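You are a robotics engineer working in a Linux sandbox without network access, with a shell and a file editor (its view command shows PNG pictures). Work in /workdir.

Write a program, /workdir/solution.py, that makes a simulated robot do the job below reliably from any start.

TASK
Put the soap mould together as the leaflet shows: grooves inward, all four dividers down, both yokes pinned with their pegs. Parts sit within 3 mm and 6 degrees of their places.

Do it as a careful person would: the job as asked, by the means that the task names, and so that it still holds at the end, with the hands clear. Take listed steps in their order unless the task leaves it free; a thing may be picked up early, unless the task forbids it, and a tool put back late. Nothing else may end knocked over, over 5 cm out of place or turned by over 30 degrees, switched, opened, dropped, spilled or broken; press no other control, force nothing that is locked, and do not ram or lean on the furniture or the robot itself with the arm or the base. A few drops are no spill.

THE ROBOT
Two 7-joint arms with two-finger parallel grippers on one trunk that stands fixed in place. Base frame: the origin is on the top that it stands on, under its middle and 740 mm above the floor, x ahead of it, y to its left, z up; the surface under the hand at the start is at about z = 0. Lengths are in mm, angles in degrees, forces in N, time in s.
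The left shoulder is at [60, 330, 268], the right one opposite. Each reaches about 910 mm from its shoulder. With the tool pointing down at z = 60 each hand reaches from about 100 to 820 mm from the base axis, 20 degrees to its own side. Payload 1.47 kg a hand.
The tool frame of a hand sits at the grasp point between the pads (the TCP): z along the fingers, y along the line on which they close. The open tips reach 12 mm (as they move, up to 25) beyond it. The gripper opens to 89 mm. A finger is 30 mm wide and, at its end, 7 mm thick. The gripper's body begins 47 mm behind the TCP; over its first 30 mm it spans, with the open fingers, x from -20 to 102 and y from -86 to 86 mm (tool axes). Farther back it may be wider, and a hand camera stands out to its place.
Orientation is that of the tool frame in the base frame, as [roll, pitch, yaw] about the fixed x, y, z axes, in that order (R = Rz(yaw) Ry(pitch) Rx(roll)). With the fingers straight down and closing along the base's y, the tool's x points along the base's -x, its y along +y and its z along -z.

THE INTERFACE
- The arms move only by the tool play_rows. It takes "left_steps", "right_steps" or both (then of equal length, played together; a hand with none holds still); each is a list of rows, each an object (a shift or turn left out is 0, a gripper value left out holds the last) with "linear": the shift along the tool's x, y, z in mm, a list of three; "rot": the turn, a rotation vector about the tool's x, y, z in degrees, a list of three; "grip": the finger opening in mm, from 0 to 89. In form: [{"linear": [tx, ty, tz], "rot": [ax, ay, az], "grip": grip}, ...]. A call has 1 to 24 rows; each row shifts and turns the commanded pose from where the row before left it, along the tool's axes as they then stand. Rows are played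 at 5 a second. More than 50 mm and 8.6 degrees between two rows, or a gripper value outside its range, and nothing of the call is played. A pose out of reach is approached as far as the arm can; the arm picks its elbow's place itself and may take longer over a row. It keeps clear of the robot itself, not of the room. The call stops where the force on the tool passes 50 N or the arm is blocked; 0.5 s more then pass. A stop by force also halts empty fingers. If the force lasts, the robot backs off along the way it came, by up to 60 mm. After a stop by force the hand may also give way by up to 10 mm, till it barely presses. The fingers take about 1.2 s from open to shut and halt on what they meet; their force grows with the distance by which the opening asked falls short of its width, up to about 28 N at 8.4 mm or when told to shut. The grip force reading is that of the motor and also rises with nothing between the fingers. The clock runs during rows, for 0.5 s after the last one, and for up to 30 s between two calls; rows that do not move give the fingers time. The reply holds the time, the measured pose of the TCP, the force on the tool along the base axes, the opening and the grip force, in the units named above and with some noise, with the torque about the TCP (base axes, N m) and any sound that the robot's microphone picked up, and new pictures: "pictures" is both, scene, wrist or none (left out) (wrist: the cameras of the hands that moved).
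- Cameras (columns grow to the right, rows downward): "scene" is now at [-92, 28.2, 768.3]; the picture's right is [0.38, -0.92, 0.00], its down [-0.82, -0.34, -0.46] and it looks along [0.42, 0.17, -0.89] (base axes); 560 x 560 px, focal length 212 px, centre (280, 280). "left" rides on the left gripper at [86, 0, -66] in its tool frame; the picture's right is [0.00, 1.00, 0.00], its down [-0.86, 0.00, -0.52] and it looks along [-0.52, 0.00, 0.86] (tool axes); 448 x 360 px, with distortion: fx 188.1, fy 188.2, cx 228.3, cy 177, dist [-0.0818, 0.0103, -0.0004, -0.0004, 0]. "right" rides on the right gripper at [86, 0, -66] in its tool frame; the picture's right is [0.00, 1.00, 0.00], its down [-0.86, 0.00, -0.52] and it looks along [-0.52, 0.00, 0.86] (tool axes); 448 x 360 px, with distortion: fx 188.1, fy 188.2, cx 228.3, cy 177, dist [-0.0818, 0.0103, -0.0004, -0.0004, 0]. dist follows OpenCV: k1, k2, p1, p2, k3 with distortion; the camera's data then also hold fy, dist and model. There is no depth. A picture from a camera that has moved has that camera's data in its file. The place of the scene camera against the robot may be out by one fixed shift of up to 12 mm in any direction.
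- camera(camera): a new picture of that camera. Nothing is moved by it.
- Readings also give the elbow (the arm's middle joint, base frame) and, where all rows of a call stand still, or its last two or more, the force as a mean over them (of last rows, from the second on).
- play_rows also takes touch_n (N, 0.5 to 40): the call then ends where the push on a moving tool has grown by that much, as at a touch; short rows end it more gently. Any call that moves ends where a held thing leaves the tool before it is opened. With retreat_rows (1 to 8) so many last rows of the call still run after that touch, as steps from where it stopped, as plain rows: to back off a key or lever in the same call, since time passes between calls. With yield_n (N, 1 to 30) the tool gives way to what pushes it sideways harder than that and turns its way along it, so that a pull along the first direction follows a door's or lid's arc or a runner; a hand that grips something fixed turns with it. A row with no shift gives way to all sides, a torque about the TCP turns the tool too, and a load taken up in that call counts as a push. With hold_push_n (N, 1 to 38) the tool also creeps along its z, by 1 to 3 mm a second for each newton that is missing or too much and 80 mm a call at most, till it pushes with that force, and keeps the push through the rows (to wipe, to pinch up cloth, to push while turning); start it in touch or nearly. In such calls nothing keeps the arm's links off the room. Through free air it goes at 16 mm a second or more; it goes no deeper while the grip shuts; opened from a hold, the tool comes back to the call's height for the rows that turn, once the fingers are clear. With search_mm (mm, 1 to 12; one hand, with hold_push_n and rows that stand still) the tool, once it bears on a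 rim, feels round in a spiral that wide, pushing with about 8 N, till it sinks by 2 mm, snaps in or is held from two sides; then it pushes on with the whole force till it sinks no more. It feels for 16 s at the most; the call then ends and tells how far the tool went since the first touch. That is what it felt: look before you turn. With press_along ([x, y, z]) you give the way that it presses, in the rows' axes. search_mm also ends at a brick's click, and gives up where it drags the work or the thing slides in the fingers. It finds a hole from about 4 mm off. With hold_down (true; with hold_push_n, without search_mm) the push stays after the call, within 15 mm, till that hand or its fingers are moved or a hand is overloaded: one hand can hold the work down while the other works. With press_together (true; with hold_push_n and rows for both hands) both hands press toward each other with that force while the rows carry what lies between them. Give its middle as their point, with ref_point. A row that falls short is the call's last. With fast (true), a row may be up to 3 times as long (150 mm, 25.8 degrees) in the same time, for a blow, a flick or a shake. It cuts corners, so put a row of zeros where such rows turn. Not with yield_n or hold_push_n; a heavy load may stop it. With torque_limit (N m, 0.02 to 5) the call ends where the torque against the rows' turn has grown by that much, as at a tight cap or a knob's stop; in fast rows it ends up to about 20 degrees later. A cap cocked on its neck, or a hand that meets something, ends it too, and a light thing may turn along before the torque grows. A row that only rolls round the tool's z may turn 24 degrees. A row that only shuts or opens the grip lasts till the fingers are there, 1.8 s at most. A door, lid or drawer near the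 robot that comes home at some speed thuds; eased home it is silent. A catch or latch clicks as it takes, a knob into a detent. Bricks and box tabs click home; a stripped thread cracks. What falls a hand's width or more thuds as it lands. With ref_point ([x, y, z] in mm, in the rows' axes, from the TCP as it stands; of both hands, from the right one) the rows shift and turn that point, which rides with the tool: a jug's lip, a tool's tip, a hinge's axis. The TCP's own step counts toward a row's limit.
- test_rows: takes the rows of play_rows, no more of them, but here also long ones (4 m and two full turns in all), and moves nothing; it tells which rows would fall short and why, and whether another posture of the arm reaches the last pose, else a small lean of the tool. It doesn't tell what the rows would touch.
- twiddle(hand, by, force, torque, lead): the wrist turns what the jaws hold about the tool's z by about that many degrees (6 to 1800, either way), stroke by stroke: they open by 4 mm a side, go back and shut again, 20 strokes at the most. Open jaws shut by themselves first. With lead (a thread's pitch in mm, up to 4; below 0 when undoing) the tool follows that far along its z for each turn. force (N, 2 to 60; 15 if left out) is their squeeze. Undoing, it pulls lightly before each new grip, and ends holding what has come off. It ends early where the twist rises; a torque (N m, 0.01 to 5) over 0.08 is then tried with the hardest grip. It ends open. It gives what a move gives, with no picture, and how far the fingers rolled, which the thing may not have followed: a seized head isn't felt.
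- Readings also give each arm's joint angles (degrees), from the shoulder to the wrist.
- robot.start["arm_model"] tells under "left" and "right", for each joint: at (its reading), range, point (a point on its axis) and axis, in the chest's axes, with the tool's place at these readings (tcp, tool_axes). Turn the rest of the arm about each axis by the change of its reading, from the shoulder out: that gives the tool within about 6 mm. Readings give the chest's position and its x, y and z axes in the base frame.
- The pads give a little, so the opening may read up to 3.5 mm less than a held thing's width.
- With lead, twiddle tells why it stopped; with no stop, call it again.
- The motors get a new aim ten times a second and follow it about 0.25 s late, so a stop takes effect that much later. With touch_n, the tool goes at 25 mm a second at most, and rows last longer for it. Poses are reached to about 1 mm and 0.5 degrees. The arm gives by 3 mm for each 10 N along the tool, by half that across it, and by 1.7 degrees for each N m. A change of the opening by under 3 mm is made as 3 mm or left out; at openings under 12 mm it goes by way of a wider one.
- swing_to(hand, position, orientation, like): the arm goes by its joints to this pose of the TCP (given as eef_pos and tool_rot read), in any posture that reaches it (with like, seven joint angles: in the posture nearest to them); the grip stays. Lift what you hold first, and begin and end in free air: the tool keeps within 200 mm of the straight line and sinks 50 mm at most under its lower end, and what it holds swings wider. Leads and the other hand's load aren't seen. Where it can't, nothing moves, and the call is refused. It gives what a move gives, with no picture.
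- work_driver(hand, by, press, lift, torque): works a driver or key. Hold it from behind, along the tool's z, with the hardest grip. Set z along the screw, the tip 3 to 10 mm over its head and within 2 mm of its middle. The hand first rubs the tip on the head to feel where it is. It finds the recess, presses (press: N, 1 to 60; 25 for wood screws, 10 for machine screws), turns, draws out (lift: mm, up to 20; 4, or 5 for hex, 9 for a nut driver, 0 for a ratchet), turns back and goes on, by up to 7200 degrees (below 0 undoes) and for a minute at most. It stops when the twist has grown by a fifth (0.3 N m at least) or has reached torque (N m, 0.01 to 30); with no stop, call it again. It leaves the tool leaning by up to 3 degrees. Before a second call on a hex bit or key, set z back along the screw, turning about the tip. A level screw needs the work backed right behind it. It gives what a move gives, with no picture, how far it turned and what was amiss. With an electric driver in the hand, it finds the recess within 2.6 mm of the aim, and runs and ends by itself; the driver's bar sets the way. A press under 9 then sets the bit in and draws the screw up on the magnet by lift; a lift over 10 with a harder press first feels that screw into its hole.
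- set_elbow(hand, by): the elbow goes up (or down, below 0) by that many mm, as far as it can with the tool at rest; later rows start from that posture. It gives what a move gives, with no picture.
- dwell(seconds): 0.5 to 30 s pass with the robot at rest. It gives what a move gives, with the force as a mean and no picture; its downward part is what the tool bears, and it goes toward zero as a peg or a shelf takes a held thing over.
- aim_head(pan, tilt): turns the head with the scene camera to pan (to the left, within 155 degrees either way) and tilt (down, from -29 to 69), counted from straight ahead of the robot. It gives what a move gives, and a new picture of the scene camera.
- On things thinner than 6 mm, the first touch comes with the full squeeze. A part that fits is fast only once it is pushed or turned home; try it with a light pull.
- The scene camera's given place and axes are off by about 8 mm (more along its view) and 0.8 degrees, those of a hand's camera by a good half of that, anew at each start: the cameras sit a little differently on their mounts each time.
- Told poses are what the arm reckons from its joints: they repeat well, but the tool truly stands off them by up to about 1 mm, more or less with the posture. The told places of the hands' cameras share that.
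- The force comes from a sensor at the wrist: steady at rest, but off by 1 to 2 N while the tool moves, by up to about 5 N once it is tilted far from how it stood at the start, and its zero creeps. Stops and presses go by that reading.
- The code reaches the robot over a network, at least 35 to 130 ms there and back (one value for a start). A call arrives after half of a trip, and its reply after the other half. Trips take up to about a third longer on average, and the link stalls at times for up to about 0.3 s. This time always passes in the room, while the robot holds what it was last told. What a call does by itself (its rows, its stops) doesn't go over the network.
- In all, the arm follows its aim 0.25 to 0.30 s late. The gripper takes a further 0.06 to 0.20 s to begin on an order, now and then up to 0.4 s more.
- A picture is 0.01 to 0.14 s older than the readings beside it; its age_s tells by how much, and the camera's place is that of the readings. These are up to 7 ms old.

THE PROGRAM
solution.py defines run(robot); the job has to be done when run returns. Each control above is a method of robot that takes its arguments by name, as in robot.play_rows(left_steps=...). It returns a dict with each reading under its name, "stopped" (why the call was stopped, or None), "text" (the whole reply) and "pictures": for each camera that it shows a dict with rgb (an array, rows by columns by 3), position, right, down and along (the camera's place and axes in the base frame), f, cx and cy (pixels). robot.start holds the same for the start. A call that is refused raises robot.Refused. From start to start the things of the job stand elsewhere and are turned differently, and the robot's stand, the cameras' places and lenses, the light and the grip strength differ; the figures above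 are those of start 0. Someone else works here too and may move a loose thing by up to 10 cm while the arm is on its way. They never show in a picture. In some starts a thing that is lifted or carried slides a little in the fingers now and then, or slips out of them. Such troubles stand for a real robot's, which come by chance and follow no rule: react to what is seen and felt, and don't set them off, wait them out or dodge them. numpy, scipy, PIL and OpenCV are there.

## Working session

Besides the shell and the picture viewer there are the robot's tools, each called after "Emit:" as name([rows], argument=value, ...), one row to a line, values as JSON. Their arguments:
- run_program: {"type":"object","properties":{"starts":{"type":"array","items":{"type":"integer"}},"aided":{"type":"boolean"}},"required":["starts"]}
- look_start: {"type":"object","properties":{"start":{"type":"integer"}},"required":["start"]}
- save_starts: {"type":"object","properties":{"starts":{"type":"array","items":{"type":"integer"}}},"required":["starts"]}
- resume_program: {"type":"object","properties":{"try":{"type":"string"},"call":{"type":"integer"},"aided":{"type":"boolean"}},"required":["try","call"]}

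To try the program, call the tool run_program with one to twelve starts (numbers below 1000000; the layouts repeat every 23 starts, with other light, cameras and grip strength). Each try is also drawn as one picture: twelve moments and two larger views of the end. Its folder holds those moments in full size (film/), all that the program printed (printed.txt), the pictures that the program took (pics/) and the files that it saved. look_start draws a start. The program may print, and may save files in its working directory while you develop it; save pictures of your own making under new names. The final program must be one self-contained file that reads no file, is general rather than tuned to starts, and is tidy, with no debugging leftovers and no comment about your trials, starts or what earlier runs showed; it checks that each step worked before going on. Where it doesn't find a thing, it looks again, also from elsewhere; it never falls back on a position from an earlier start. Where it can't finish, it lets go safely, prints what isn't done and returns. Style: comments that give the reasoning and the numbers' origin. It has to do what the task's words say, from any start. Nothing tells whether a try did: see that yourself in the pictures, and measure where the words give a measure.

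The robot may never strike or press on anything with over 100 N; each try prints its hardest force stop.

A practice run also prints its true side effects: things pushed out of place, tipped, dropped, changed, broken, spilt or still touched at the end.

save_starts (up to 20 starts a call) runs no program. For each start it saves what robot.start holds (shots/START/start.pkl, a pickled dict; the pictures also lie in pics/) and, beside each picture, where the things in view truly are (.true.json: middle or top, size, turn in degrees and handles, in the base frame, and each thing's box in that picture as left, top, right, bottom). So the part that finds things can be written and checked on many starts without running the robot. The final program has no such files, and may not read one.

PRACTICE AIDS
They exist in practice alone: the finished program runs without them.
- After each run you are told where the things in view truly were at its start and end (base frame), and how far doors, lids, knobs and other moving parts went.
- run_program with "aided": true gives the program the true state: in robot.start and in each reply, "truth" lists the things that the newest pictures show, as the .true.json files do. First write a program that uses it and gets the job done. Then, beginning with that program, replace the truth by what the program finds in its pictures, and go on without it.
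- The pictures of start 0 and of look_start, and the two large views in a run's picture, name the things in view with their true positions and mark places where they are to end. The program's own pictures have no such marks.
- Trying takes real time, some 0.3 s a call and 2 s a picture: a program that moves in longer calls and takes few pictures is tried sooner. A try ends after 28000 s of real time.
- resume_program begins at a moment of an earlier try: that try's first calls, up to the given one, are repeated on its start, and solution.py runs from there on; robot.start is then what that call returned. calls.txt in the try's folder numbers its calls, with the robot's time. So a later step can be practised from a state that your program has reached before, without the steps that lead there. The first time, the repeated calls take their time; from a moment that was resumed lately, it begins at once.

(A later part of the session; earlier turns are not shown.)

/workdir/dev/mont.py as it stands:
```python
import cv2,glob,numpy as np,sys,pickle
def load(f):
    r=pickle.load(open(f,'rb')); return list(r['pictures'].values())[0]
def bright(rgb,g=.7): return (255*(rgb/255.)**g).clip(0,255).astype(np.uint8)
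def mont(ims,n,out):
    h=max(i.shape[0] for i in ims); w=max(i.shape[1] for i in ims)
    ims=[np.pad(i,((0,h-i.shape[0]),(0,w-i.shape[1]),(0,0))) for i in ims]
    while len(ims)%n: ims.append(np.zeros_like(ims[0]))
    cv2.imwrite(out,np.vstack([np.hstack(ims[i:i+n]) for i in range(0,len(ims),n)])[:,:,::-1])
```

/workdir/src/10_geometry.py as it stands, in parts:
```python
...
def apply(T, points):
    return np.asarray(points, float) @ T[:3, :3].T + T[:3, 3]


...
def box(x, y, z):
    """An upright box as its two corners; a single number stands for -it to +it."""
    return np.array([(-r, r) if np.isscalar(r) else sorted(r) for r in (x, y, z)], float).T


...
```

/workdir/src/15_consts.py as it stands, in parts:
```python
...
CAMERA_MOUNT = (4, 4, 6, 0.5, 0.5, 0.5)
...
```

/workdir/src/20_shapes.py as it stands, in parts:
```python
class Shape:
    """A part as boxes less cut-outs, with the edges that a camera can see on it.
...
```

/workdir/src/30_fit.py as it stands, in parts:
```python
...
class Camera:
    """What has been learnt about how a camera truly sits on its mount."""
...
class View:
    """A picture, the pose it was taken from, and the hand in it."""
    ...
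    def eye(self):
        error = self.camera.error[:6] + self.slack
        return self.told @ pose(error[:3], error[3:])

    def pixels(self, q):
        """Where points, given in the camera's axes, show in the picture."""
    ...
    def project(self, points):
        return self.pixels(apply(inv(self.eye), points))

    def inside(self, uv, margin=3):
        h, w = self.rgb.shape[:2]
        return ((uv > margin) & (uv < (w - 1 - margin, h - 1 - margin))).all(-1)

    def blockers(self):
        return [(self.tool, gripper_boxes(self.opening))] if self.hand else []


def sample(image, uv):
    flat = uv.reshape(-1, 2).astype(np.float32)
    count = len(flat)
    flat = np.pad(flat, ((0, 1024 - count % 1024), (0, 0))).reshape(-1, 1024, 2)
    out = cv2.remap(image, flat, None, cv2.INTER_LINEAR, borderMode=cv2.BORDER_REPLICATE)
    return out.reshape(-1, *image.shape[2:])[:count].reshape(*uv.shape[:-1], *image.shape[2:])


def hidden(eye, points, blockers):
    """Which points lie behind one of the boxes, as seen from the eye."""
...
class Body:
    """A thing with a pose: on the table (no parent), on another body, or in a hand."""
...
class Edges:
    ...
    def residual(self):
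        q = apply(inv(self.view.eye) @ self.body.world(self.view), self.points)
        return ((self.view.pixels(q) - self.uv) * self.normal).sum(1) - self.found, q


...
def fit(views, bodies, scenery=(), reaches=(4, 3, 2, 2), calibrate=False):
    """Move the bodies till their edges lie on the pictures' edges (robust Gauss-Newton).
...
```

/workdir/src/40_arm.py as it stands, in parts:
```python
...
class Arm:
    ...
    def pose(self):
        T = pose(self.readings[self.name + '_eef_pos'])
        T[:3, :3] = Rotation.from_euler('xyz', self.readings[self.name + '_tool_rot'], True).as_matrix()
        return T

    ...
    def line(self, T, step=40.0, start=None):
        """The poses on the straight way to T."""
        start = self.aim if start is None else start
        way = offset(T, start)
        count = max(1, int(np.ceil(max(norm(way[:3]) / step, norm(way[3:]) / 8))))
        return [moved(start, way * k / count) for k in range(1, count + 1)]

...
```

Emit:
run_program(starts=[0,1,2,3,4,5,6,7,8,9,10,20], aided=true)

```text
start 0: the program ran to its end; ended at 33 s after 21 calls; force stops 0; side effects: none; picture: runs/008_start0/film.png
truly, at the start (base frame, mm): mould base middle [322.0, 222.0, 10.0], turned -77.0 degrees; grooved side middle [242.0, 544.0, 33.0], turned 92.0 degrees; end block middle [163.0, 220.0, 28.0], turned 12.0 degrees; locking peg middle [291.0, 26.0, 25.0], turned -107.0 degrees; grooved side middle [141.0, -55.0, 33.0], turned -92.0 degrees; end block middle [423.0, 469.0, 28.0], turned 1.0 degrees; blue yoke middle [346.0, 574.0, 15.0], turned -162.0 degrees; locking peg middle [470.0, -63.0, 25.0], turned -29.0 degrees; divider middle [337.0, -49.0, 42.0], turned -81.0 degrees; divider middle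 [344.0, -98.0, 42.0], turned -81.0 degrees; divider middle [352.0, -147.0, 42.0], turned -81.0 degrees; divider middle [360.0, -197.0, 42.0], turned -81.0 degrees; divider holder middle [353.0, -152.0, 9.0], turned -81.0 degrees; leaflet middle [599.0, 236.0, 133.0], turned -85.0 degrees; soap pot middle [630.0, 690.0, 65.0], turned -82.0 degrees
truly, at the end (base frame, mm): mould base middle [322.0, 222.0, 10.0], turned -77.0 degrees; grooved side middle [242.0, 544.0, 33.0], turned 92.0 degrees; end block middle [163.0, 220.0, 28.0], turned 12.0 degrees; blue yoke middle [147.0, 499.0, 15.0], turned 146.0 degrees; locking peg middle [291.0, 26.0, 25.0], turned -107.0 degrees; grooved side middle [141.0, -55.0, 33.0], turned -92.0 degrees; end block middle [423.0, 469.0, 28.0], turned 1.0 degrees; blue yoke middle [346.0, 574.0, 15.0], turned -162.0 degrees; locking peg middle [470.0, -63.0, 25.0], turned -29.0 degrees; divider middle [337.0, -49.0, 42.0], turned -81.0 degrees; divider middle [344.0, -98.0, 42.0], turned -81.0 degrees; divider middle [352.0, -147.0, 42.0], turned -81.0 degrees; divider middle [360.0, -197.0, 42.0], turned -81.0 degrees; divider holder middle [353.0, -152.0, 9.0], turned -81.0 degrees; soap pot middle [630.0, 690.0, 65.0], turned -82.0 degrees; leaflet middle [599.0, 236.0, 133.0], turned -85.0 degrees

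start 1: the program ran to its end; ended at 34 s after 20 calls; force stops 0; side effects: none; picture: runs/008_start1/film.png
truly, at the start (base frame, mm): mould base middle [231.0, -118.0, 10.0], turned -176.0 degrees; grooved side middle [282.0, 299.0, 33.0], turned 79.0 degrees; end block middle [402.0, 275.0, 28.0], turned 105.0 degrees; blue yoke middle [432.0, 124.0, 15.0], turned 3.0 degrees; grooved side middle [247.0, -408.0, 33.0], turned -90.0 degrees; end block middle [165.0, 137.0, 28.0], turned -86.0 degrees; blue yoke middle [460.0, 419.0, 15.0], turned -25.0 degrees; locking peg middle [499.0, -363.0, 25.0], turned 5.0 degrees; divider middle [350.0, -299.0, 42.0], turned -89.0 degrees; divider middle [350.0, -349.0, 42.0], turned -89.0 degrees; divider middle [351.0, -399.0, 42.0], turned -89.0 degrees; divider middle [351.0, -449.0, 42.0], turned -89.0 degrees; leaflet middle [606.0, -106.0, 133.0], turned -94.0 degrees; divider holder middle [351.0, -404.0, 9.0], turned -89.0 degrees
truly, at the end (base frame, mm): mould base middle [231.0, -118.0, 10.0], turned -176.0 degrees; grooved side middle [282.0, 299.0, 33.0], turned 79.0 degrees; end block middle [402.0, 275.0, 28.0], turned 105.0 degrees; blue yoke middle [432.0, 124.0, 15.0], turned 3.0 degrees; locking peg middle [163.0, -462.0, 25.0], turned 160.0 degrees; grooved side middle [247.0, -408.0, 33.0], turned -90.0 degrees; end block middle [165.0, 137.0, 28.0], turned -86.0 degrees; blue yoke middle [460.0, 419.0, 15.0], turned -25.0 degrees; locking peg middle [499.0, -363.0, 25.0], turned 5.0 degrees; divider middle [350.0, -299.0, 42.0], turned -89.0 degrees; divider middle [350.0, -349.0, 42.0], turned -89.0 degrees; divider middle [351.0, -399.0, 42.0], turned -89.0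 degrees; divider middle [351.0, -449.0, 42.0], turned -89.0 degrees; divider holder middle [351.0, -404.0, 9.0], turned -89.0 degrees; soap pot middle [630.0, 440.0, 65.0], turned -82.0 degrees; leaflet middle [606.0, -106.0, 133.0], turned -94.0 degrees

start 2: the program ran to its end; ended at 33 s after 20 calls; force stops 0; side effects: none; picture: runs/008_start2/film.png
truly, at the start (base frame, mm): mould base middle [240.0, 16.0, 10.0], turned -89.0 degrees; grooved side middle [249.0, 366.0, 33.0], turned 96.0 degrees; end block middle [36.0, 216.0, 28.0], turned -170.0 degrees; blue yoke middle [449.0, 241.0, 15.0], turned 57.0 degrees; grooved side middle [176.0, -308.0, 33.0], turned -80.0 degrees; end block middle [391.0, 131.0, 28.0], turned 59.0 degrees; blue yoke middle [291.0, 548.0, 15.0], turned 77.0 degrees; divider middle [442.0, -122.0, 42.0], turned -100.0 degrees; divider middle [434.0, -171.0, 42.0], turned -100.0 degrees; divider middle [426.0, -220.0, 42.0], turned -100.0 degrees; divider middle [417.0, -270.0, 42.0], turned -100.0 degrees; divider holder middle [425.0, -225.0, 9.0], turned -100.0 degrees; leaflet middle [634.0, -77.0, 133.0], turned -95.0 degrees
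truly, at the end (base frame, mm): mould base middle [240.0, 16.0, 10.0], turned -89.0 degrees; grooved side middle [249.0, 366.0, 33.0], turned 96.0 degrees; end block middle [36.0, 216.0, 28.0], turned -170.0 degrees; blue yoke middle [449.0, 241.0, 15.0], turned 57.0 degrees; locking peg middle [195.0, -492.0, 25.0], turned -68.0 degrees; grooved side middle [176.0, -308.0, 33.0], turned -80.0 degrees; end block middle [391.0, 131.0, 28.0], turned 59.0 degrees; blue yoke middle [291.0, 548.0, 15.0], turned 77.0 degrees; locking peg middle [269.0, -470.0, 25.0], turned 171.0 degrees; divider middle [442.0, -122.0, 42.0], turned -100.0 degrees; divider middle [434.0, -171.0, 42.0], turned -100.0 degrees; divider middle [426.0, -220.0, 42.0], turned -100.0 degrees; divider middle [417.0, -270.0, 42.0], turned -100.0 degrees; divider holder middle [425.0, -225.0, 9.0], turned -100.0 degrees; soap pot middle [630.0, 490.0, 65.0], turned -82.0 degrees; leaflet middle [634.0, -77.0, 133.0], turned -95.0 degrees

start 3: the program ran to its end; ended at 34 s after 21 calls; force stops 0; side effects: none; picture: runs/008_start3/film.png
truly, at the start (base frame, mm): mould base middle [287.0, 132.0, 10.0], turned -90.0 degrees; grooved side middle [237.0, 452.0, 33.0], turned 98.0 degrees; end block middle [154.0, 127.0, 28.0], turned 42.0 degrees; blue yoke middle [415.0, 397.0, 15.0], turned 106.0 degrees; locking peg middle [205.0, -253.0, 25.0], turned 168.0 degrees; grooved side middle [127.0, -116.0, 33.0], turned -70.0 degrees; end block middle [405.0, 262.0, 28.0], turned -169.0 degrees; blue yoke middle [413.0, 527.0, 15.0], turned 93.0 degrees; locking peg middle [443.0, -261.0, 25.0], turned -174.0 degrees; divider middle [336.0, -102.0, 42.0], turned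 -92.0 degrees; divider middle [334.0, -152.0, 42.0], turned -92.0 degrees; divider middle [332.0, -202.0, 42.0], turned -92.0 degrees; divider middle [330.0, -252.0, 42.0], turned -92.0 degrees; leaflet middle [619.0, 178.0, 133.0], turned -92.0 degrees; soap pot middle [630.0, 590.0, 65.0], turned -82.0 degrees; divider holder middle [332.0, -207.0, 9.0], turned -92.0 degrees
truly, at the end (base frame, mm): mould base middle [287.0, 132.0, 10.0], turned -90.0 degrees; grooved side middle [237.0, 452.0, 33.0], turned 98.0 degrees; end block middle [154.0, 127.0, 28.0], turned 42.0 degrees; blue yoke middle [415.0, 397.0, 15.0], turned 106.0 degrees; locking peg middle [205.0, -253.0, 25.0], turned 168.0 degrees; grooved side middle [127.0, -116.0, 33.0], turned -70.0 degrees; end block middle [405.0, 262.0, 28.0], turned -169.0 degrees; blue yoke middle [413.0, 527.0, 15.0], turned 93.0 degrees; locking peg middle [443.0, -261.0, 25.0], turned -174.0 degrees; divider middle [336.0, -102.0, 42.0], turned -92.0 degrees; divider middle [334.0, -152.0, 42.0], turned -92.0 degrees; divider middle [332.0, -202.0, 42.0], turned -92.0 degrees; divider middle [330.0, -252.0, 42.0], turned -92.0 degrees; soap pot middle [630.0, 590.0, 65.0], turned -82.0 degrees; divider holder middle [332.0, -207.0, 9.0], turned -92.0 degrees

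start 4: the program ran to its end; ended at 34 s after 20 calls; force stops 0; side effects: none; picture: runs/008_start4/film.png
truly, at the start (base frame, mm): mould base middle [242.0, 16.0, 10.0], turned -93.0 degrees; grooved side middle [250.0, 315.0, 33.0], turned 99.0 degrees; end block middle [358.0, -76.0, 28.0], turned -168.0 degrees; blue yoke middle [413.0, 153.0, 15.0], turned -36.0 degrees; locking peg middle [412.0, -185.0, 25.0], turned 9.0 degrees; grooved side middle [185.0, -329.0, 33.0], turned -84.0 degrees; end block middle [461.0, 276.0, 28.0], turned -178.0 degrees; blue yoke middle [357.0, 401.0, 15.0], turned -132.0 degrees; locking peg middle [441.0, -348.0, 25.0], turned -80.0 degrees; divider middle [329.0, -224.0, 42.0], turned -93.0 degrees; divider middle [327.0, -273.0, 42.0], turned -93.0 degrees; divider middle [325.0, -323.0, 42.0], turned -93.0 degrees; divider middle [323.0, -373.0, 42.0], turned -93.0 degrees; leaflet middle [629.0, 16.0, 133.0], turned -91.0 degrees; divider holder middle [325.0, -328.0, 9.0], turned -93.0 degrees
truly, at the end (base frame, mm): mould base middle [242.0, 16.0, 10.0], turned -93.0 degrees; grooved side middle [250.0, 315.0, 33.0], turned 99.0 degrees; end block middle [358.0, -76.0, 28.0], turned -168.0 degrees; blue yoke middle [413.0, 153.0, 15.0], turned -36.0 degrees; locking peg middle [412.0, -185.0, 25.0], turned 9.0 degrees; grooved side middle [185.0, -329.0, 33.0], turned -84.0 degrees; end block middle [461.0, 276.0, 28.0], turned -178.0 degrees; blue yoke middle [357.0, 401.0, 15.0], turned -132.0 degrees; locking peg middle [441.0, -348.0, 25.0], turned -80.0 degrees; divider middle [329.0, -224.0, 42.0], turned -93.0 degrees; divider middle [327.0, -273.0, 42.0], turned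 -93.0 degrees; divider middle [325.0, -323.0, 42.0], turned -93.0 degrees; divider middle [323.0, -373.0, 42.0], turned -93.0 degrees; divider holder middle [325.0, -328.0, 9.0], turned -93.0 degrees; soap pot middle [630.0, 490.0, 65.0], turned -82.0 degrees

start 5: the program ran to its end; ended at 32 s after 21 calls; force stops 0; side effects: none; picture: runs/008_start5/film.png
truly, at the start (base frame, mm): mould base middle [313.0, 276.0, 10.0], turned -7.0 degrees; end block middle [407.0, 520.0, 28.0], turned -77.0 degrees; blue yoke middle [73.0, 503.0, 15.0], turned 17.0 degrees; locking peg middle [240.0, 154.0, 25.0], turned 108.0 degrees; grooved side middle [166.0, -23.0, 33.0], turned -101.0 degrees; end block middle [435.0, 444.0, 28.0], turned -163.0 degrees; blue yoke middle [418.0, 726.0, 15.0], turned 48.0 degrees; locking peg middle [498.0, 135.0, 25.0], turned -46.0 degrees; divider middle [442.0, 63.0, 42.0], turned -108.0 degrees; divider middle [427.0, 16.0, 42.0], turned -108.0 degrees; divider middle [411.0, -32.0, 42.0], turned -108.0 degrees; divider middle [396.0, -80.0, 42.0], turned -108.0 degrees; divider holder middle [410.0, -37.0, 9.0], turned -108.0 degrees; leaflet middle [608.0, 377.0, 133.0], turned -91.0 degrees; soap pot middle [630.0, 790.0, 65.0], turned -82.0 degrees
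truly, at the end (base frame, mm): mould base middle [313.0, 276.0, 10.0], turned -7.0 degrees; grooved side middle [129.0, 530.0, 33.0], turned 89.0 degrees; end block middle [407.0, 520.0, 28.0], turned -77.0 degrees; blue yoke middle [73.0, 503.0, 15.0], turned 17.0 degrees; locking peg middle [240.0, 154.0, 25.0], turned 108.0 degrees; grooved side middle [166.0, -23.0, 33.0], turned -101.0 degrees; end block middle [435.0, 444.0, 28.0], turned -163.0 degrees; blue yoke middle [418.0, 726.0, 15.0], turned 48.0 degrees; locking peg middle [498.0, 135.0, 25.0], turned -46.0 degrees; divider middle [442.0, 63.0, 42.0], turned -108.0 degrees; divider middle [427.0, 16.0, 42.0], turned -108.0 degrees; divider middle [411.0, -32.0, 42.0], turned -108.0 degrees; divider middle [396.0, -80.0, 42.0], turned -108.0 degrees; leaflet middle [608.0, 377.0, 133.0], turned -91.0 degrees

start 6: the program ran to its end; ended at 33 s after 20 calls; force stops 0; side effects: none; picture: runs/008_start6/film.png
truly, at the start (base frame, mm): mould base middle [176.0, 14.0, 10.0], turned -99.0 degrees; grooved side middle [215.0, 358.0, 33.0], turned 88.0 degrees; end block middle [154.0, 283.0, 28.0], turned -29.0 degrees; blue yoke middle [406.0, 315.0, 15.0], turned -101.0 degrees; locking peg middle [90.0, -216.0, 25.0], turned -9.0 degrees; grooved side middle [241.0, -324.0, 33.0], turned -108.0 degrees; end block middle [418.0, 167.0, 28.0], turned 40.0 degrees; blue yoke middle [307.0, 422.0, 15.0], turned 146.0 degrees; locking peg middle [369.0, -109.0, 25.0], turned 112.0 degrees; divider middle [387.0, -211.0, 42.0], turned -92.0 degrees; divider middle [385.0, -261.0, 42.0], turned -92.0 degrees; divider middle [384.0, -311.0, 42.0], turned -92.0 degrees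; divider middle [383.0, -361.0, 42.0], turned -92.0 degrees; divider holder middle [384.0, -316.0, 9.0], turned -92.0 degrees; leaflet middle [640.0, -78.0, 133.0], turned -90.0 degrees
truly, at the end (base frame, mm): mould base middle [176.0, 14.0, 10.0], turned -99.0 degrees; grooved side middle [215.0, 358.0, 33.0], turned 88.0 degrees; end block middle [154.0, 283.0, 28.0], turned -29.0 degrees; blue yoke middle [406.0, 315.0, 15.0], turned -101.0 degrees; locking peg middle [90.0, -216.0, 25.0], turned -9.0 degrees; grooved side middle [241.0, -324.0, 33.0], turned -108.0 degrees; end block middle [418.0, 167.0, 28.0], turned 40.0 degrees; blue yoke middle [307.0, 422.0, 15.0], turned 146.0 degrees; locking peg middle [369.0, -109.0, 25.0], turned 112.0 degrees; divider middle [387.0, -211.0, 42.0], turned -92.0 degrees; divider middle [385.0, -261.0, 42.0], turned -92.0 degrees; divider middle [384.0, -311.0, 42.0], turned -92.0 degrees; divider middle [383.0, -361.0, 42.0], turned -92.0 degrees; divider holder middle [384.0, -316.0, 9.0], turned -92.0 degrees; soap pot middle [630.0, 490.0, 65.0], turned -82.0 degrees; leaflet middle [640.0, -78.0, 133.0], turned -90.0 degrees

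start 7: the program ran to its end; ended at 34 s after 21 calls; force stops 0; side effects: none; picture: runs/008_start7/film.png
truly, at the start (base frame, mm): mould base middle [304.0, 49.0, 10.0], turned -17.0 degrees; grooved side middle [240.0, 467.0, 33.0], turned 88.0 degrees; end block middle [182.0, 232.0, 28.0], turned -90.0 degrees; blue yoke middle [409.0, 511.0, 15.0], turned -178.0 degrees; locking peg middle [172.0, -106.0, 25.0], turned -8.0 degrees; grooved side middle [235.0, -220.0, 33.0], turned -90.0 degrees; end block middle [394.0, 234.0, 28.0], turned 131.0 degrees; locking peg middle [86.0, -168.0, 25.0], turned -162.0 degrees; divider middle [328.0, -130.0, 42.0], turned -73.0 degrees; divider middle [343.0, -178.0, 42.0], turned -73.0 degrees; divider middle [358.0, -226.0, 42.0], turned -73.0 degrees; divider middle [372.0, -273.0, 42.0], turned -73.0 degrees; divider holder middle [359.0, -230.0, 9.0], turned -73.0 degrees; leaflet middle [641.0, 180.0, 133.0], turned -91.0 degrees
truly, at the end (base frame, mm): mould base middle [304.0, 49.0, 10.0], turned -17.0 degrees; grooved side middle [240.0, 467.0, 33.0], turned 88.0 degrees; end block middle [182.0, 232.0, 28.0], turned -90.0 degrees; blue yoke middle [409.0, 511.0, 15.0], turned -178.0 degrees; locking peg middle [172.0, -106.0, 25.0], turned -8.0 degrees; grooved side middle [235.0, -220.0, 33.0], turned -90.0 degrees; end block middle [394.0, 234.0, 28.0], turned 131.0 degrees; blue yoke middle [104.0, 461.0, 15.0], turned -148.0 degrees; locking peg middle [86.0, -168.0, 25.0], turned -162.0 degrees; divider middle [328.0, -130.0, 42.0], turned -73.0 degrees; divider middle [343.0, -178.0, 42.0], turned -73.0 degrees; divider middle [358.0, -226.0, 42.0], turned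 -73.0 degrees; divider middle [372.0, -273.0, 42.0], turned -73.0 degrees; divider holder middle [359.0, -230.0, 9.0], turned -73.0 degrees; soap pot middle [630.0, 590.0, 65.0], turned -82.0 degrees

start 8: the program ran to its end; ended at 34 s after 21 calls; force stops 0; side effects: none; picture: runs/008_start8/film.png
truly, at the start (base frame, mm): mould base middle [305.0, 118.0, 10.0], turned 1.0 degrees; grooved side middle [247.0, 491.0, 33.0], turned 65.0 degrees; end block middle [324.0, 261.0, 28.0], turned 131.0 degrees; blue yoke middle [401.0, 413.0, 15.0], turned -176.0 degrees; locking peg middle [265.0, -40.0, 25.0], turned -45.0 degrees; grooved side middle [284.0, -199.0, 33.0], turned -89.0 degrees; end block middle [196.0, 289.0, 28.0], turned -53.0 degrees; blue yoke middle [416.0, 620.0, 15.0], turned -75.0 degrees; locking peg middle [99.0, -4.0, 25.0], turned -173.0 degrees; divider middle [412.0, -137.0, 42.0], turned -103.0 degrees; divider middle [401.0, -186.0, 42.0], turned -103.0 degrees; divider middle [390.0, -234.0, 42.0], turned -103.0 degrees; divider middle [379.0, -283.0, 42.0], turned -103.0 degrees; soap pot middle [630.0, 590.0, 65.0], turned -82.0 degrees; leaflet middle [645.0, 165.0, 133.0], turned -87.0 degrees; divider holder middle [389.0, -239.0, 9.0], turned -103.0 degrees
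truly, at the end (base frame, mm): mould base middle [305.0, 118.0, 10.0], turned 1.0 degrees; grooved side middle [247.0, 491.0, 33.0], turned 65.0 degrees; end block middle [324.0, 261.0, 28.0], turned 131.0 degrees; blue yoke middle [401.0, 413.0, 15.0], turned -176.0 degrees; locking peg middle [265.0, -40.0, 25.0], turned -45.0 degrees; grooved side middle [284.0, -199.0, 33.0], turned -89.0 degrees; end block middle [196.0, 289.0, 28.0], turned -53.0 degrees; blue yoke middle [416.0, 620.0, 15.0], turned -75.0 degrees; locking peg middle [99.0, -4.0, 25.0], turned -173.0 degrees; divider middle [412.0, -137.0, 42.0], turned -103.0 degrees; divider middle [401.0, -186.0, 42.0], turned -103.0 degrees; divider middle [390.0, -234.0, 42.0], turned -103.0 degrees; divider middle [379.0, -283.0, 42.0], turned -103.0 degrees; divider holder middle [389.0, -239.0, 9.0], turned -103.0 degrees; soap pot middle [630.0, 590.0, 65.0], turned -82.0 degrees

start 9: the program ran to its end; ended at 34 s after 21 calls; force stops 0; side effects: none; picture: runs/008_start9/film.png
truly, at the start (base frame, mm): mould base middle [303.0, -110.0, 10.0], turned -154.0 degrees; grooved side middle [319.0, 196.0, 33.0], turned 79.0 degrees; end block middle [419.0, 198.0, 28.0], turned -26.0 degrees; blue yoke middle [23.0, 167.0, 15.0], turned -61.0 degrees; locking peg middle [397.0, -593.0, 25.0], turned 167.0 degrees; grooved side middle [236.0, -435.0, 33.0], turned -88.0 degrees; end block middle [432.0, 76.0, 28.0], turned -102.0 degrees; blue yoke middle [288.0, 423.0, 15.0], turned -53.0 degrees; locking peg middle [480.0, -358.0, 25.0], turned 110.0 degrees; divider middle [342.0, -304.0, 42.0], turned -97.0 degrees; divider middle [336.0, -354.0, 42.0], turned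 -97.0 degrees; divider middle [330.0, -403.0, 42.0], turned -97.0 degrees; divider middle [323.0, -453.0, 42.0], turned -97.0 degrees; divider holder middle [329.0, -408.0, 9.0], turned -97.0 degrees; leaflet middle [632.0, -122.0, 133.0], turned -87.0 degrees
truly, at the end (base frame, mm): mould base middle [303.0, -110.0, 10.0], turned -154.0 degrees; grooved side middle [319.0, 196.0, 33.0], turned 79.0 degrees; end block middle [419.0, 198.0, 28.0], turned -26.0 degrees; blue yoke middle [23.0, 167.0, 15.0], turned -61.0 degrees; locking peg middle [397.0, -593.0, 25.0], turned 167.0 degrees; grooved side middle [236.0, -435.0, 33.0], turned -88.0 degrees; end block middle [432.0, 76.0, 28.0], turned -102.0 degrees; blue yoke middle [288.0, 423.0, 15.0], turned -53.0 degrees; locking peg middle [480.0, -358.0, 25.0], turned 110.0 degrees; divider middle [342.0, -304.0, 42.0], turned -97.0 degrees; divider middle [336.0, -354.0, 42.0], turned -97.0 degrees; divider middle [330.0, -403.0, 42.0], turned -97.0 degrees; divider middle [323.0, -453.0, 42.0], turned -97.0 degrees; soap pot middle [630.0, 390.0, 65.0], turned -82.0 degrees; divider holder middle [329.0, -408.0, 9.0], turned -97.0 degrees

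start 10: the program ran to its end; ended at 33 s after 21 calls; force stops 0; side effects: none; picture: runs/008_start10/film.png
truly, at the start (base frame, mm): mould base middle [275.0, -64.0, 10.0], turned -150.0 degrees; grooved side middle [235.0, 240.0, 33.0], turned 90.0 degrees; end block middle [493.0, 151.0, 28.0], turned -68.0 degrees; blue yoke middle [106.0, 104.0, 15.0], turned -92.0 degrees; locking peg middle [444.0, -331.0, 25.0], turned -132.0 degrees; grooved side middle [189.0, -350.0, 33.0], turned -106.0 degrees; end block middle [461.0, 341.0, 28.0], turned -9.0 degrees; blue yoke middle [387.0, 220.0, 15.0], turned -37.0 degrees; locking peg middle [392.0, -614.0, 25.0], turned 75.0 degrees; divider middle [350.0, -264.0, 42.0], turned -89.0 degrees; divider middle [351.0, -314.0, 42.0], turned -89.0 degrees; divider middle [352.0, -364.0, 42.0], turned -89.0 degrees; divider middle [353.0, -414.0, 42.0], turned -89.0 degrees; leaflet middle [625.0, -146.0, 133.0], turned -91.0 degrees; divider holder middle [352.0, -369.0, 9.0], turned -89.0 degrees
truly, at the end (base frame, mm): mould base middle [275.0, -64.0, 10.0], turned -150.0 degrees; grooved side middle [235.0, 240.0, 33.0], turned 90.0 degrees; end block middle [493.0, 151.0, 28.0], turned -68.0 degrees; blue yoke middle [106.0, 104.0, 15.0], turned -92.0 degrees; locking peg middle [444.0, -331.0, 25.0], turned -132.0 degrees; grooved side middle [189.0, -350.0, 33.0], turned -106.0 degrees; end block middle [461.0, 341.0, 28.0], turned -9.0 degrees; blue yoke middle [387.0, 220.0, 15.0], turned -37.0 degrees; locking peg middle [392.0, -614.0, 25.0], turned 75.0 degrees; divider middle [350.0, -264.0, 42.0], turned -89.0 degrees; divider middle [351.0, -314.0, 42.0],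 turned -89.0 degrees; divider middle [352.0, -364.0, 42.0], turned -89.0 degrees; divider middle [353.0, -414.0, 42.0], turned -89.0 degrees; soap pot middle [630.0, 390.0, 65.0], turned -82.0 degrees; divider holder middle [352.0, -369.0, 9.0], turned -89.0 degrees

start 20: the program ran to its end; ended at 34 s after 20 calls; force stops 0; side effects: none; picture: runs/008_start20/film.png
truly, at the start (base frame, mm): mould base middle [337.0, 6.0, 10.0], turned -117.0 degrees; grooved side middle [236.0, 367.0, 33.0], turned 86.0 degrees; end block middle [337.0, 314.0, 28.0], turned -94.0 degrees; blue yoke middle [99.0, 147.0, 15.0], turned -147.0 degrees; locking peg middle [161.0, -342.0, 9.0], turned 94.0 degrees; grooved side middle [231.0, -360.0, 33.0], turned -98.0 degrees; end block middle [320.0, 231.0, 28.0], turned 89.0 degrees; blue yoke middle [359.0, 426.0, 15.0], turned 88.0 degrees; locking peg middle [416.0, -432.0, 25.0], turned -103.0 degrees; divider middle [338.0, -202.0, 42.0], turned -88.0 degrees; divider middle [339.0, -252.0, 42.0], turned -88.0 degrees; divider middle [341.0, -302.0, 42.0], turned -88.0 degrees; divider middle [343.0, -352.0, 42.0], turned -88.0 degrees; leaflet middle [601.0, 90.0, 133.0], turned -87.0 degrees; divider holder middle [341.0, -307.0, 9.0], turned -88.0 degrees
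truly, at the end (base frame, mm): mould base middle [337.0, 6.0, 10.0], turned -117.0 degrees; grooved side middle [236.0, 367.0, 33.0], turned 86.0 degrees; end block middle [337.0, 314.0, 28.0], turned -94.0 degrees; blue yoke middle [99.0, 147.0, 15.0], turned -147.0 degrees; locking peg middle [161.0, -342.0, 9.0], turned 94.0 degrees; grooved side middle [231.0, -360.0, 33.0], turned -98.0 degrees; end block middle [320.0, 231.0, 28.0], turned 89.0 degrees; blue yoke middle [359.0, 426.0, 15.0], turned 88.0 degrees; locking peg middle [416.0, -432.0, 25.0], turned -103.0 degrees; divider middle [338.0, -202.0, 42.0], turned -88.0 degrees; divider middle [339.0, -252.0, 42.0], turned -88.0 degrees; divider middle [341.0, -302.0, 42.0], turned -88.0 degrees; divider middle [343.0, -352.0, 42.0], turned -88.0 degrees; divider holder middle [341.0, -307.0, 9.0], turned -88.0 degrees; soap pot middle [630.0, 490.0, 65.0], turned -82.0 degrees; leaflet middle [601.0, 90.0, 133.0], turned -87.0 degrees
```

```bash
cd /workdir; cat >> src/20_shapes.py <<'E'


# ---------------------------------------------------------------- the kit
# Sizes come from fitting these shapes to close-up pictures; the play is 0.5 to 1 mm a side.
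POCKET_Y, POCKET_FLOOR, BASE_TOP, RIM = 45.5, 11.0, 20.0, 77.0
END_X, DIVIDER_X = (-104.2, 104.2), (-58.5, -19.5, 19.5, 58.5)
HOLDER_X, HOLDER_FLOOR = (-105, -55, -5, 45), 4.0
YOKE_LEGS, PEG_SHANK = 16.0, 30.0

BASE = Shape('mould base', [box(150, 72, (0, BASE_TOP))],
             [box(130.5, (y - 8.5, y + 8.5), (POCKET_FLOOR, BASE_TOP)) for y in (-POCKET_Y, POCKET_Y)])
# The grooves face -y.
SIDE = Shape('grooved side', [box(130, 8, (0, 66))],
             [box((x - half, x + half), (-8, -2.9), (0, 66))
              for places, half in ((END_X, 9.75), (DIVIDER_X, 3.25)) for x in places])
END = Shape('end block', [box(41.5, 9, (0, 56.5))], rings=[(0, 0, 56.5, 4.4)])
DIVIDER = Shape('divider', [box(41.6, 2.5, (0, 56)), box(15.7, 2.5, (56, 76))])
YOKE = Shape('yoke', [box(68, 10, (0, 30))], [box(54, 10, (0, YOKE_LEGS))], rings=[(0, 0, 30, 4.4)])
PEG = Shape('peg', [box(2.3, 2.3, (0, PEG_SHANK)), box(6.3, 6.3, (PEG_SHANK, 49))],
            rings=[(0, 0, PEG_SHANK, 9), (0, 0, 45.7, 9)], rods=[(3.3, 2, PEG_SHANK), (9, PEG_SHANK, 45.7)])
HOLDER = Shape('divider holder', [box(130, 50, (0, 18))], rings=[(105, y, 18, 4.6) for y in (-25, 25)])
E
cat > dev/env.py <<'E'
import glob,pickle,time,sys,os
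for f in sorted(glob.glob('/workdir/src/*.py')): exec(compile(open(f).read(),f,'exec'))
from mont import bright,mont,load
np.set_printoptions(precision=2,suppress=True,linewidth=160)
SH={'mould base':BASE,'grooved side':SIDE,'end block':END,'blue yoke':YOKE,'divider':DIVIDER,'divider holder':HOLDER,'locking peg':PEG}
def true_bodies(truth):
    B=[]
    for t in truth:
        if t['name'] in SH and not t['tilt']:
            y=t['yaw']+(90 if t['name'] in('end block','blue yoke','divider') else 0)
            B.append(Body(SH[t['name']],pose(t['centre'][:2]+[t['foot_top_z'][0]],(0,0,y)),(.5,.5,.05,.02,.02,.5)))
    return B
def draw(view,traces,s=3):
    im=cv2.resize(bright(view.rgb),None,fx=s,fy=s,interpolation=cv2.INTER_CUBIC)
    for e in traces:
        if e.view is not view: continue
        r,q=e.residual();uv=view.pixels(q)
        for p,sp,rr,w in zip(uv,e.span,r,e.weight):
            c=(0,255,0) if abs(rr)<.7 else (255,0,0)
            if w<.1:c=(0,200,255)
            a=((p-sp*.15+.5)*s-.5)*16;b=((p+sp*.15+.5)*s-.5)*16
            cv2.line(im,tuple(a.astype(int).tolist()),tuple(b.astype(int).tolist()),c,1,cv2.LINE_AA,4)
    return im
def survey_of(d):
    log,tr=pickle.load(open(d+'/survey.pkl','rb'))
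    cams={h:Camera(CAMERA_MOUNT) for h in('left','right')}
    return [View(p,cams[c],c) for c,p in log if c!='scene'],tr,cams
E
cd dev; cat > col.py <<'E'
from env import *
plots=[];allc={}
for d in sorted(glob.glob('../runs/00[78]_start*')):
    V,tr,cams=survey_of(d);B=true_bodies(tr)
    fit(V,B,reaches=(7,5,4,3,2),calibrate=True)
    print(d[-8:],cams['left'].error,cams['right'].error,cams['right'].spread[:3],np.std([v.slack[:3] for v in V]).round(2))
    for v in V:
        img=np.log(cv2.GaussianBlur(v.rgb,(0,0),1.)+3)
        ch=np.stack([img[...,0]-img[...,1],img[...,1]-img[...,2],img.mean(-1)],-1)
        bl=v.blockers()+[(b.T,b.shape.boxes) for b in B]
        G=np.stack(np.meshgrid(np.arange(130,480,10),np.arange(-370,500,10),[0.]),-1).reshape(-1,3)
        uv=v.project(G);ok=v.inside(uv)&~hidden(v.eye[:3,3],G,bl)
        t=sample(ch,uv[ok]);ref=np.median(t,0)
        allc.setdefault('table',[]).append(t[::5]-ref);allc.setdefault('ref',[]).append(ref[None])
        for b in B:
            bx=b.shape.boxes[np.argmax(np.prod(b.shape.boxes[:,1]-b.shape.boxes[:,0],1))]
            P=apply(b.T,(bx[0]+bx[1])/2+(bx[1]-bx[0])*(np.random.rand(30,3)-.5)*.6)
            uv=v.project(P);ok=v.inside(uv)&~hidden(v.eye[:3,3],P,[x for x in bl if x[1] is not b.shape.boxes])
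            allc.setdefault(b.shape.name,[]).append(sample(ch,uv[ok])-ref)
im=np.full((700,900,3),255,np.uint8)
col={'table':(0,0,0),'mould base':(0,0,200),'grooved side':(0,160,255),'end block':(0,160,0),'yoke':(255,0,0),'peg':(200,0,200),'divider':(150,150,150),'divider holder':(200,200,0)}
for k in allc:
    a=np.concatenate(allc[k]);print(k,np.percentile(a,[5,25,50,75,95],axis=0).T.round(2).tolist())
    if k in col:
        for p in a[np.random.permutation(len(a))[:1200]]: cv2.circle(im,(int(500+p[0]*600),int(280-p[1]*450)),1,col[k],-1)
for t in np.arange(-1,1,.1): cv2.line(im,(int(500+t*600),0),(int(500+t*600),699),(220,220,220));cv2.line(im,(0,int(280+t*450)),(899,int(280+t*450)),(220,220,220))
cv2.imwrite('a.png',im)
E
python3 col.py
```

```text
_start12 [ -0.73  -5.93 -12.87  -0.1    0.24   0.12] [-3.42 -1.43 -2.85 -0.23  0.3  -0.39] [0.38 0.47 0.35] 0.15
_start17 [ 2.64 -4.03 17.25  0.07 -0.15 -0.34] [-1.79 -0.37  5.76  0.28 -0.12 -0.04] [0.28 0.29 0.22] 0.21
8_start0 [1.24 1.51 2.87 0.08 0.13 0.02] [ 5.67 -7.05 -2.19 -0.19 -0.03  0.28] [0.34 0.37 0.3 ] 0.16
8_start1 [ 4.49 -0.75 -4.6  -0.41 -0.12 -0.35] [ 6.09 -3.47  8.26 -0.27  0.04 -0.28] [0.33 0.36 0.26] 1.56
_start10 [ 0.28  3.64 -2.93  0.05 -0.5  -0.28] [ 2.34  1.87 -1.25  0.25  0.05 -0.22] [0.3  0.32 0.24] 0.3
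8_start2 [-2.23  1.13  7.96 -0.16  0.58  0.07] [ 1.41  0.92  8.83 -0.15 -0.05 -0.3 ] [0.31 0.31 0.26] 0.21
_start20 [ 3.59  5.07 -2.25 -0.14 -0.03  0.19] [ 1.7   1.79  1.43  0.77 -0.03  0.3 ] [0.32 0.36 0.27] 0.35
8_start3 [-2.86  0.2   5.37  0.1  -0.04 -0.41] [-6.07  3.06 -0.65  0.25 -0.23 -0.12] [0.38 0.41 0.31] 0.21
8_start4 [  2.44  -3.48 -11.67  -0.48  -0.03   0.13] [-1.45  6.92  0.67 -0.02 -0.16 -0.13] [0.36 0.41 0.28] 0.3
8_start5 [-2.72 -1.3  -1.56  0.27  0.06 -0.52] [ 3.48 -5.09 -1.95  0.07  0.01  0.22] [0.35 0.38 0.32] 0.28
8_start6 [ 2.01 -2.24  5.42  0.39 -0.57 -0.1 ] [ 0.44  1.86 -4.1  -0.6   0.39  0.06] [0.32 0.35 0.28] 0.31
8_start7 [-0.21 -4.99 -1.54 -0.09  0.03 -0.06] [-0.63  0.4   1.03 -0.22 -0.16 -0.33] [0.34 0.37 0.3 ] 0.21
8_start8 [ 3.54 -0.96  2.51  0.36 -0.1  -0.11] [ 2.86 -1.02 -6.8  -0.18  0.11  0.15] [0.32 0.38 0.31] 0.48
8_start9 [ 1.08  1.3   8.71 -0.6   0.03  0.25] [ -1.36   0.37 -14.31  -0.12  -0.19   0.12] [0.3  0.37 0.24] 0.28
table [[-0.02, -0.01, 0.0, 0.01, 0.06], [-0.04, -0.02, 0.0, 0.04, 0.15], [-0.72, -0.21, -0.0, 0.13, 0.27]]
ref [[0.12, 0.16, 0.17, 0.21, 0.23], [0.23, 0.28, 0.32, 0.35, 0.37], [4.01, 4.11, 4.2, 4.28, 4.48]]
mould base [[0.05, 0.1, 0.16, 0.19, 0.23], [-0.14, -0.07, 0.02, 0.09, 0.16], [-0.69, -0.26, -0.09, 0.09, 0.29]]
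grooved side [[0.08, 0.11, 0.14, 0.16, 0.19], [0.12, 0.21, 0.29, 0.35, 0.43], [-0.96, -0.67, -0.5, -0.29, 0.2]]
end block [[0.13, 0.19, 0.23, 0.28, 0.34], [-0.01, 0.12, 0.2, 0.31, 0.44], [-1.18, -0.85, -0.52, -0.18, 0.04]]
yoke [[-0.46, -0.41, -0.38, -0.34, -0.29], [-0.64, -0.61, -0.58, -0.55, -0.49], [-0.48, -0.22, -0.03, 0.11, 0.33]]
peg [[0.04, 0.13, 0.17, 0.22, 0.28], [-0.12, -0.01, 0.05, 0.15, 0.32], [-1.1, -0.77, -0.55, -0.35, -0.06]]
divider [[-0.36, -0.3, -0.25, -0.2, -0.13], [-0.2, -0.12, -0.08, -0.03, 0.02], [-0.9, -0.66, -0.5, -0.33, 0.17]]
divider holder [[-0.34, -0.3, -0.28, -0.26, -0.22], [-0.2, -0.16, -0.12, -0.09, -0.01], [-0.93, -0.41, -0.21, -0.0, 0.18]]
```

View /workdir/dev/a.png

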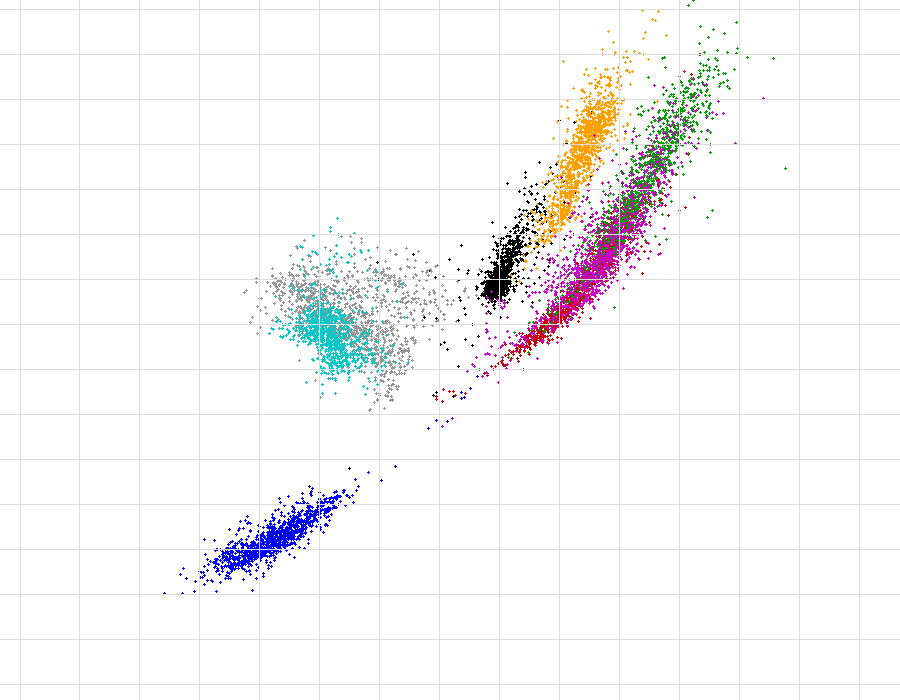

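```bash
cd /workdir/dev; cat > fing.py <<'E'
from env import *
ims=[]
fs=sorted(glob.glob('../runs/006_start1/snap*.pkl'))
V,tr,cams=survey_of('../runs/008_start1')
c=cams['left'];c.error[:]=(4.6,-.3,-4,-.45,-.2,-.3)
def wire(v,boxes,s=3):
    im=cv2.resize(bright(v.rgb,.5),None,fx=s,fy=s,interpolation=cv2.INTER_CUBIC)
    for b in boxes:
        for e in Shape('',[b]).edges:
            P=e[0]+(e[1]-e[0])*np.linspace(0,1,10)[:,None]
            uv=(v.project(apply(v.tool,P))+.5)*s-.5
            cv2.polylines(im,[(uv*16).astype(np.int32)],False,(0,255,0),1,cv2.LINE_AA,4)
    return im
v=V[0];v.rgb=np.mean([x.rgb for x in V if x.hand=='left'],0)
ims.append(wire(v,[box(15,(44.4,51.4),(-25,12))])[560:,:])
for f,o,z in zip(fs[1::1],(40,24.8,9.9),(23,24,25)):
    if o==24.8: continue
    v=View(load(f),c,'left');ims.append(wire(v,[box(15,(o/2,o/2+7),(z-37,z))])[560:,:])
mont(ims,1,'a.png')
E
python3 fing.py
```

```text
(no output)
```

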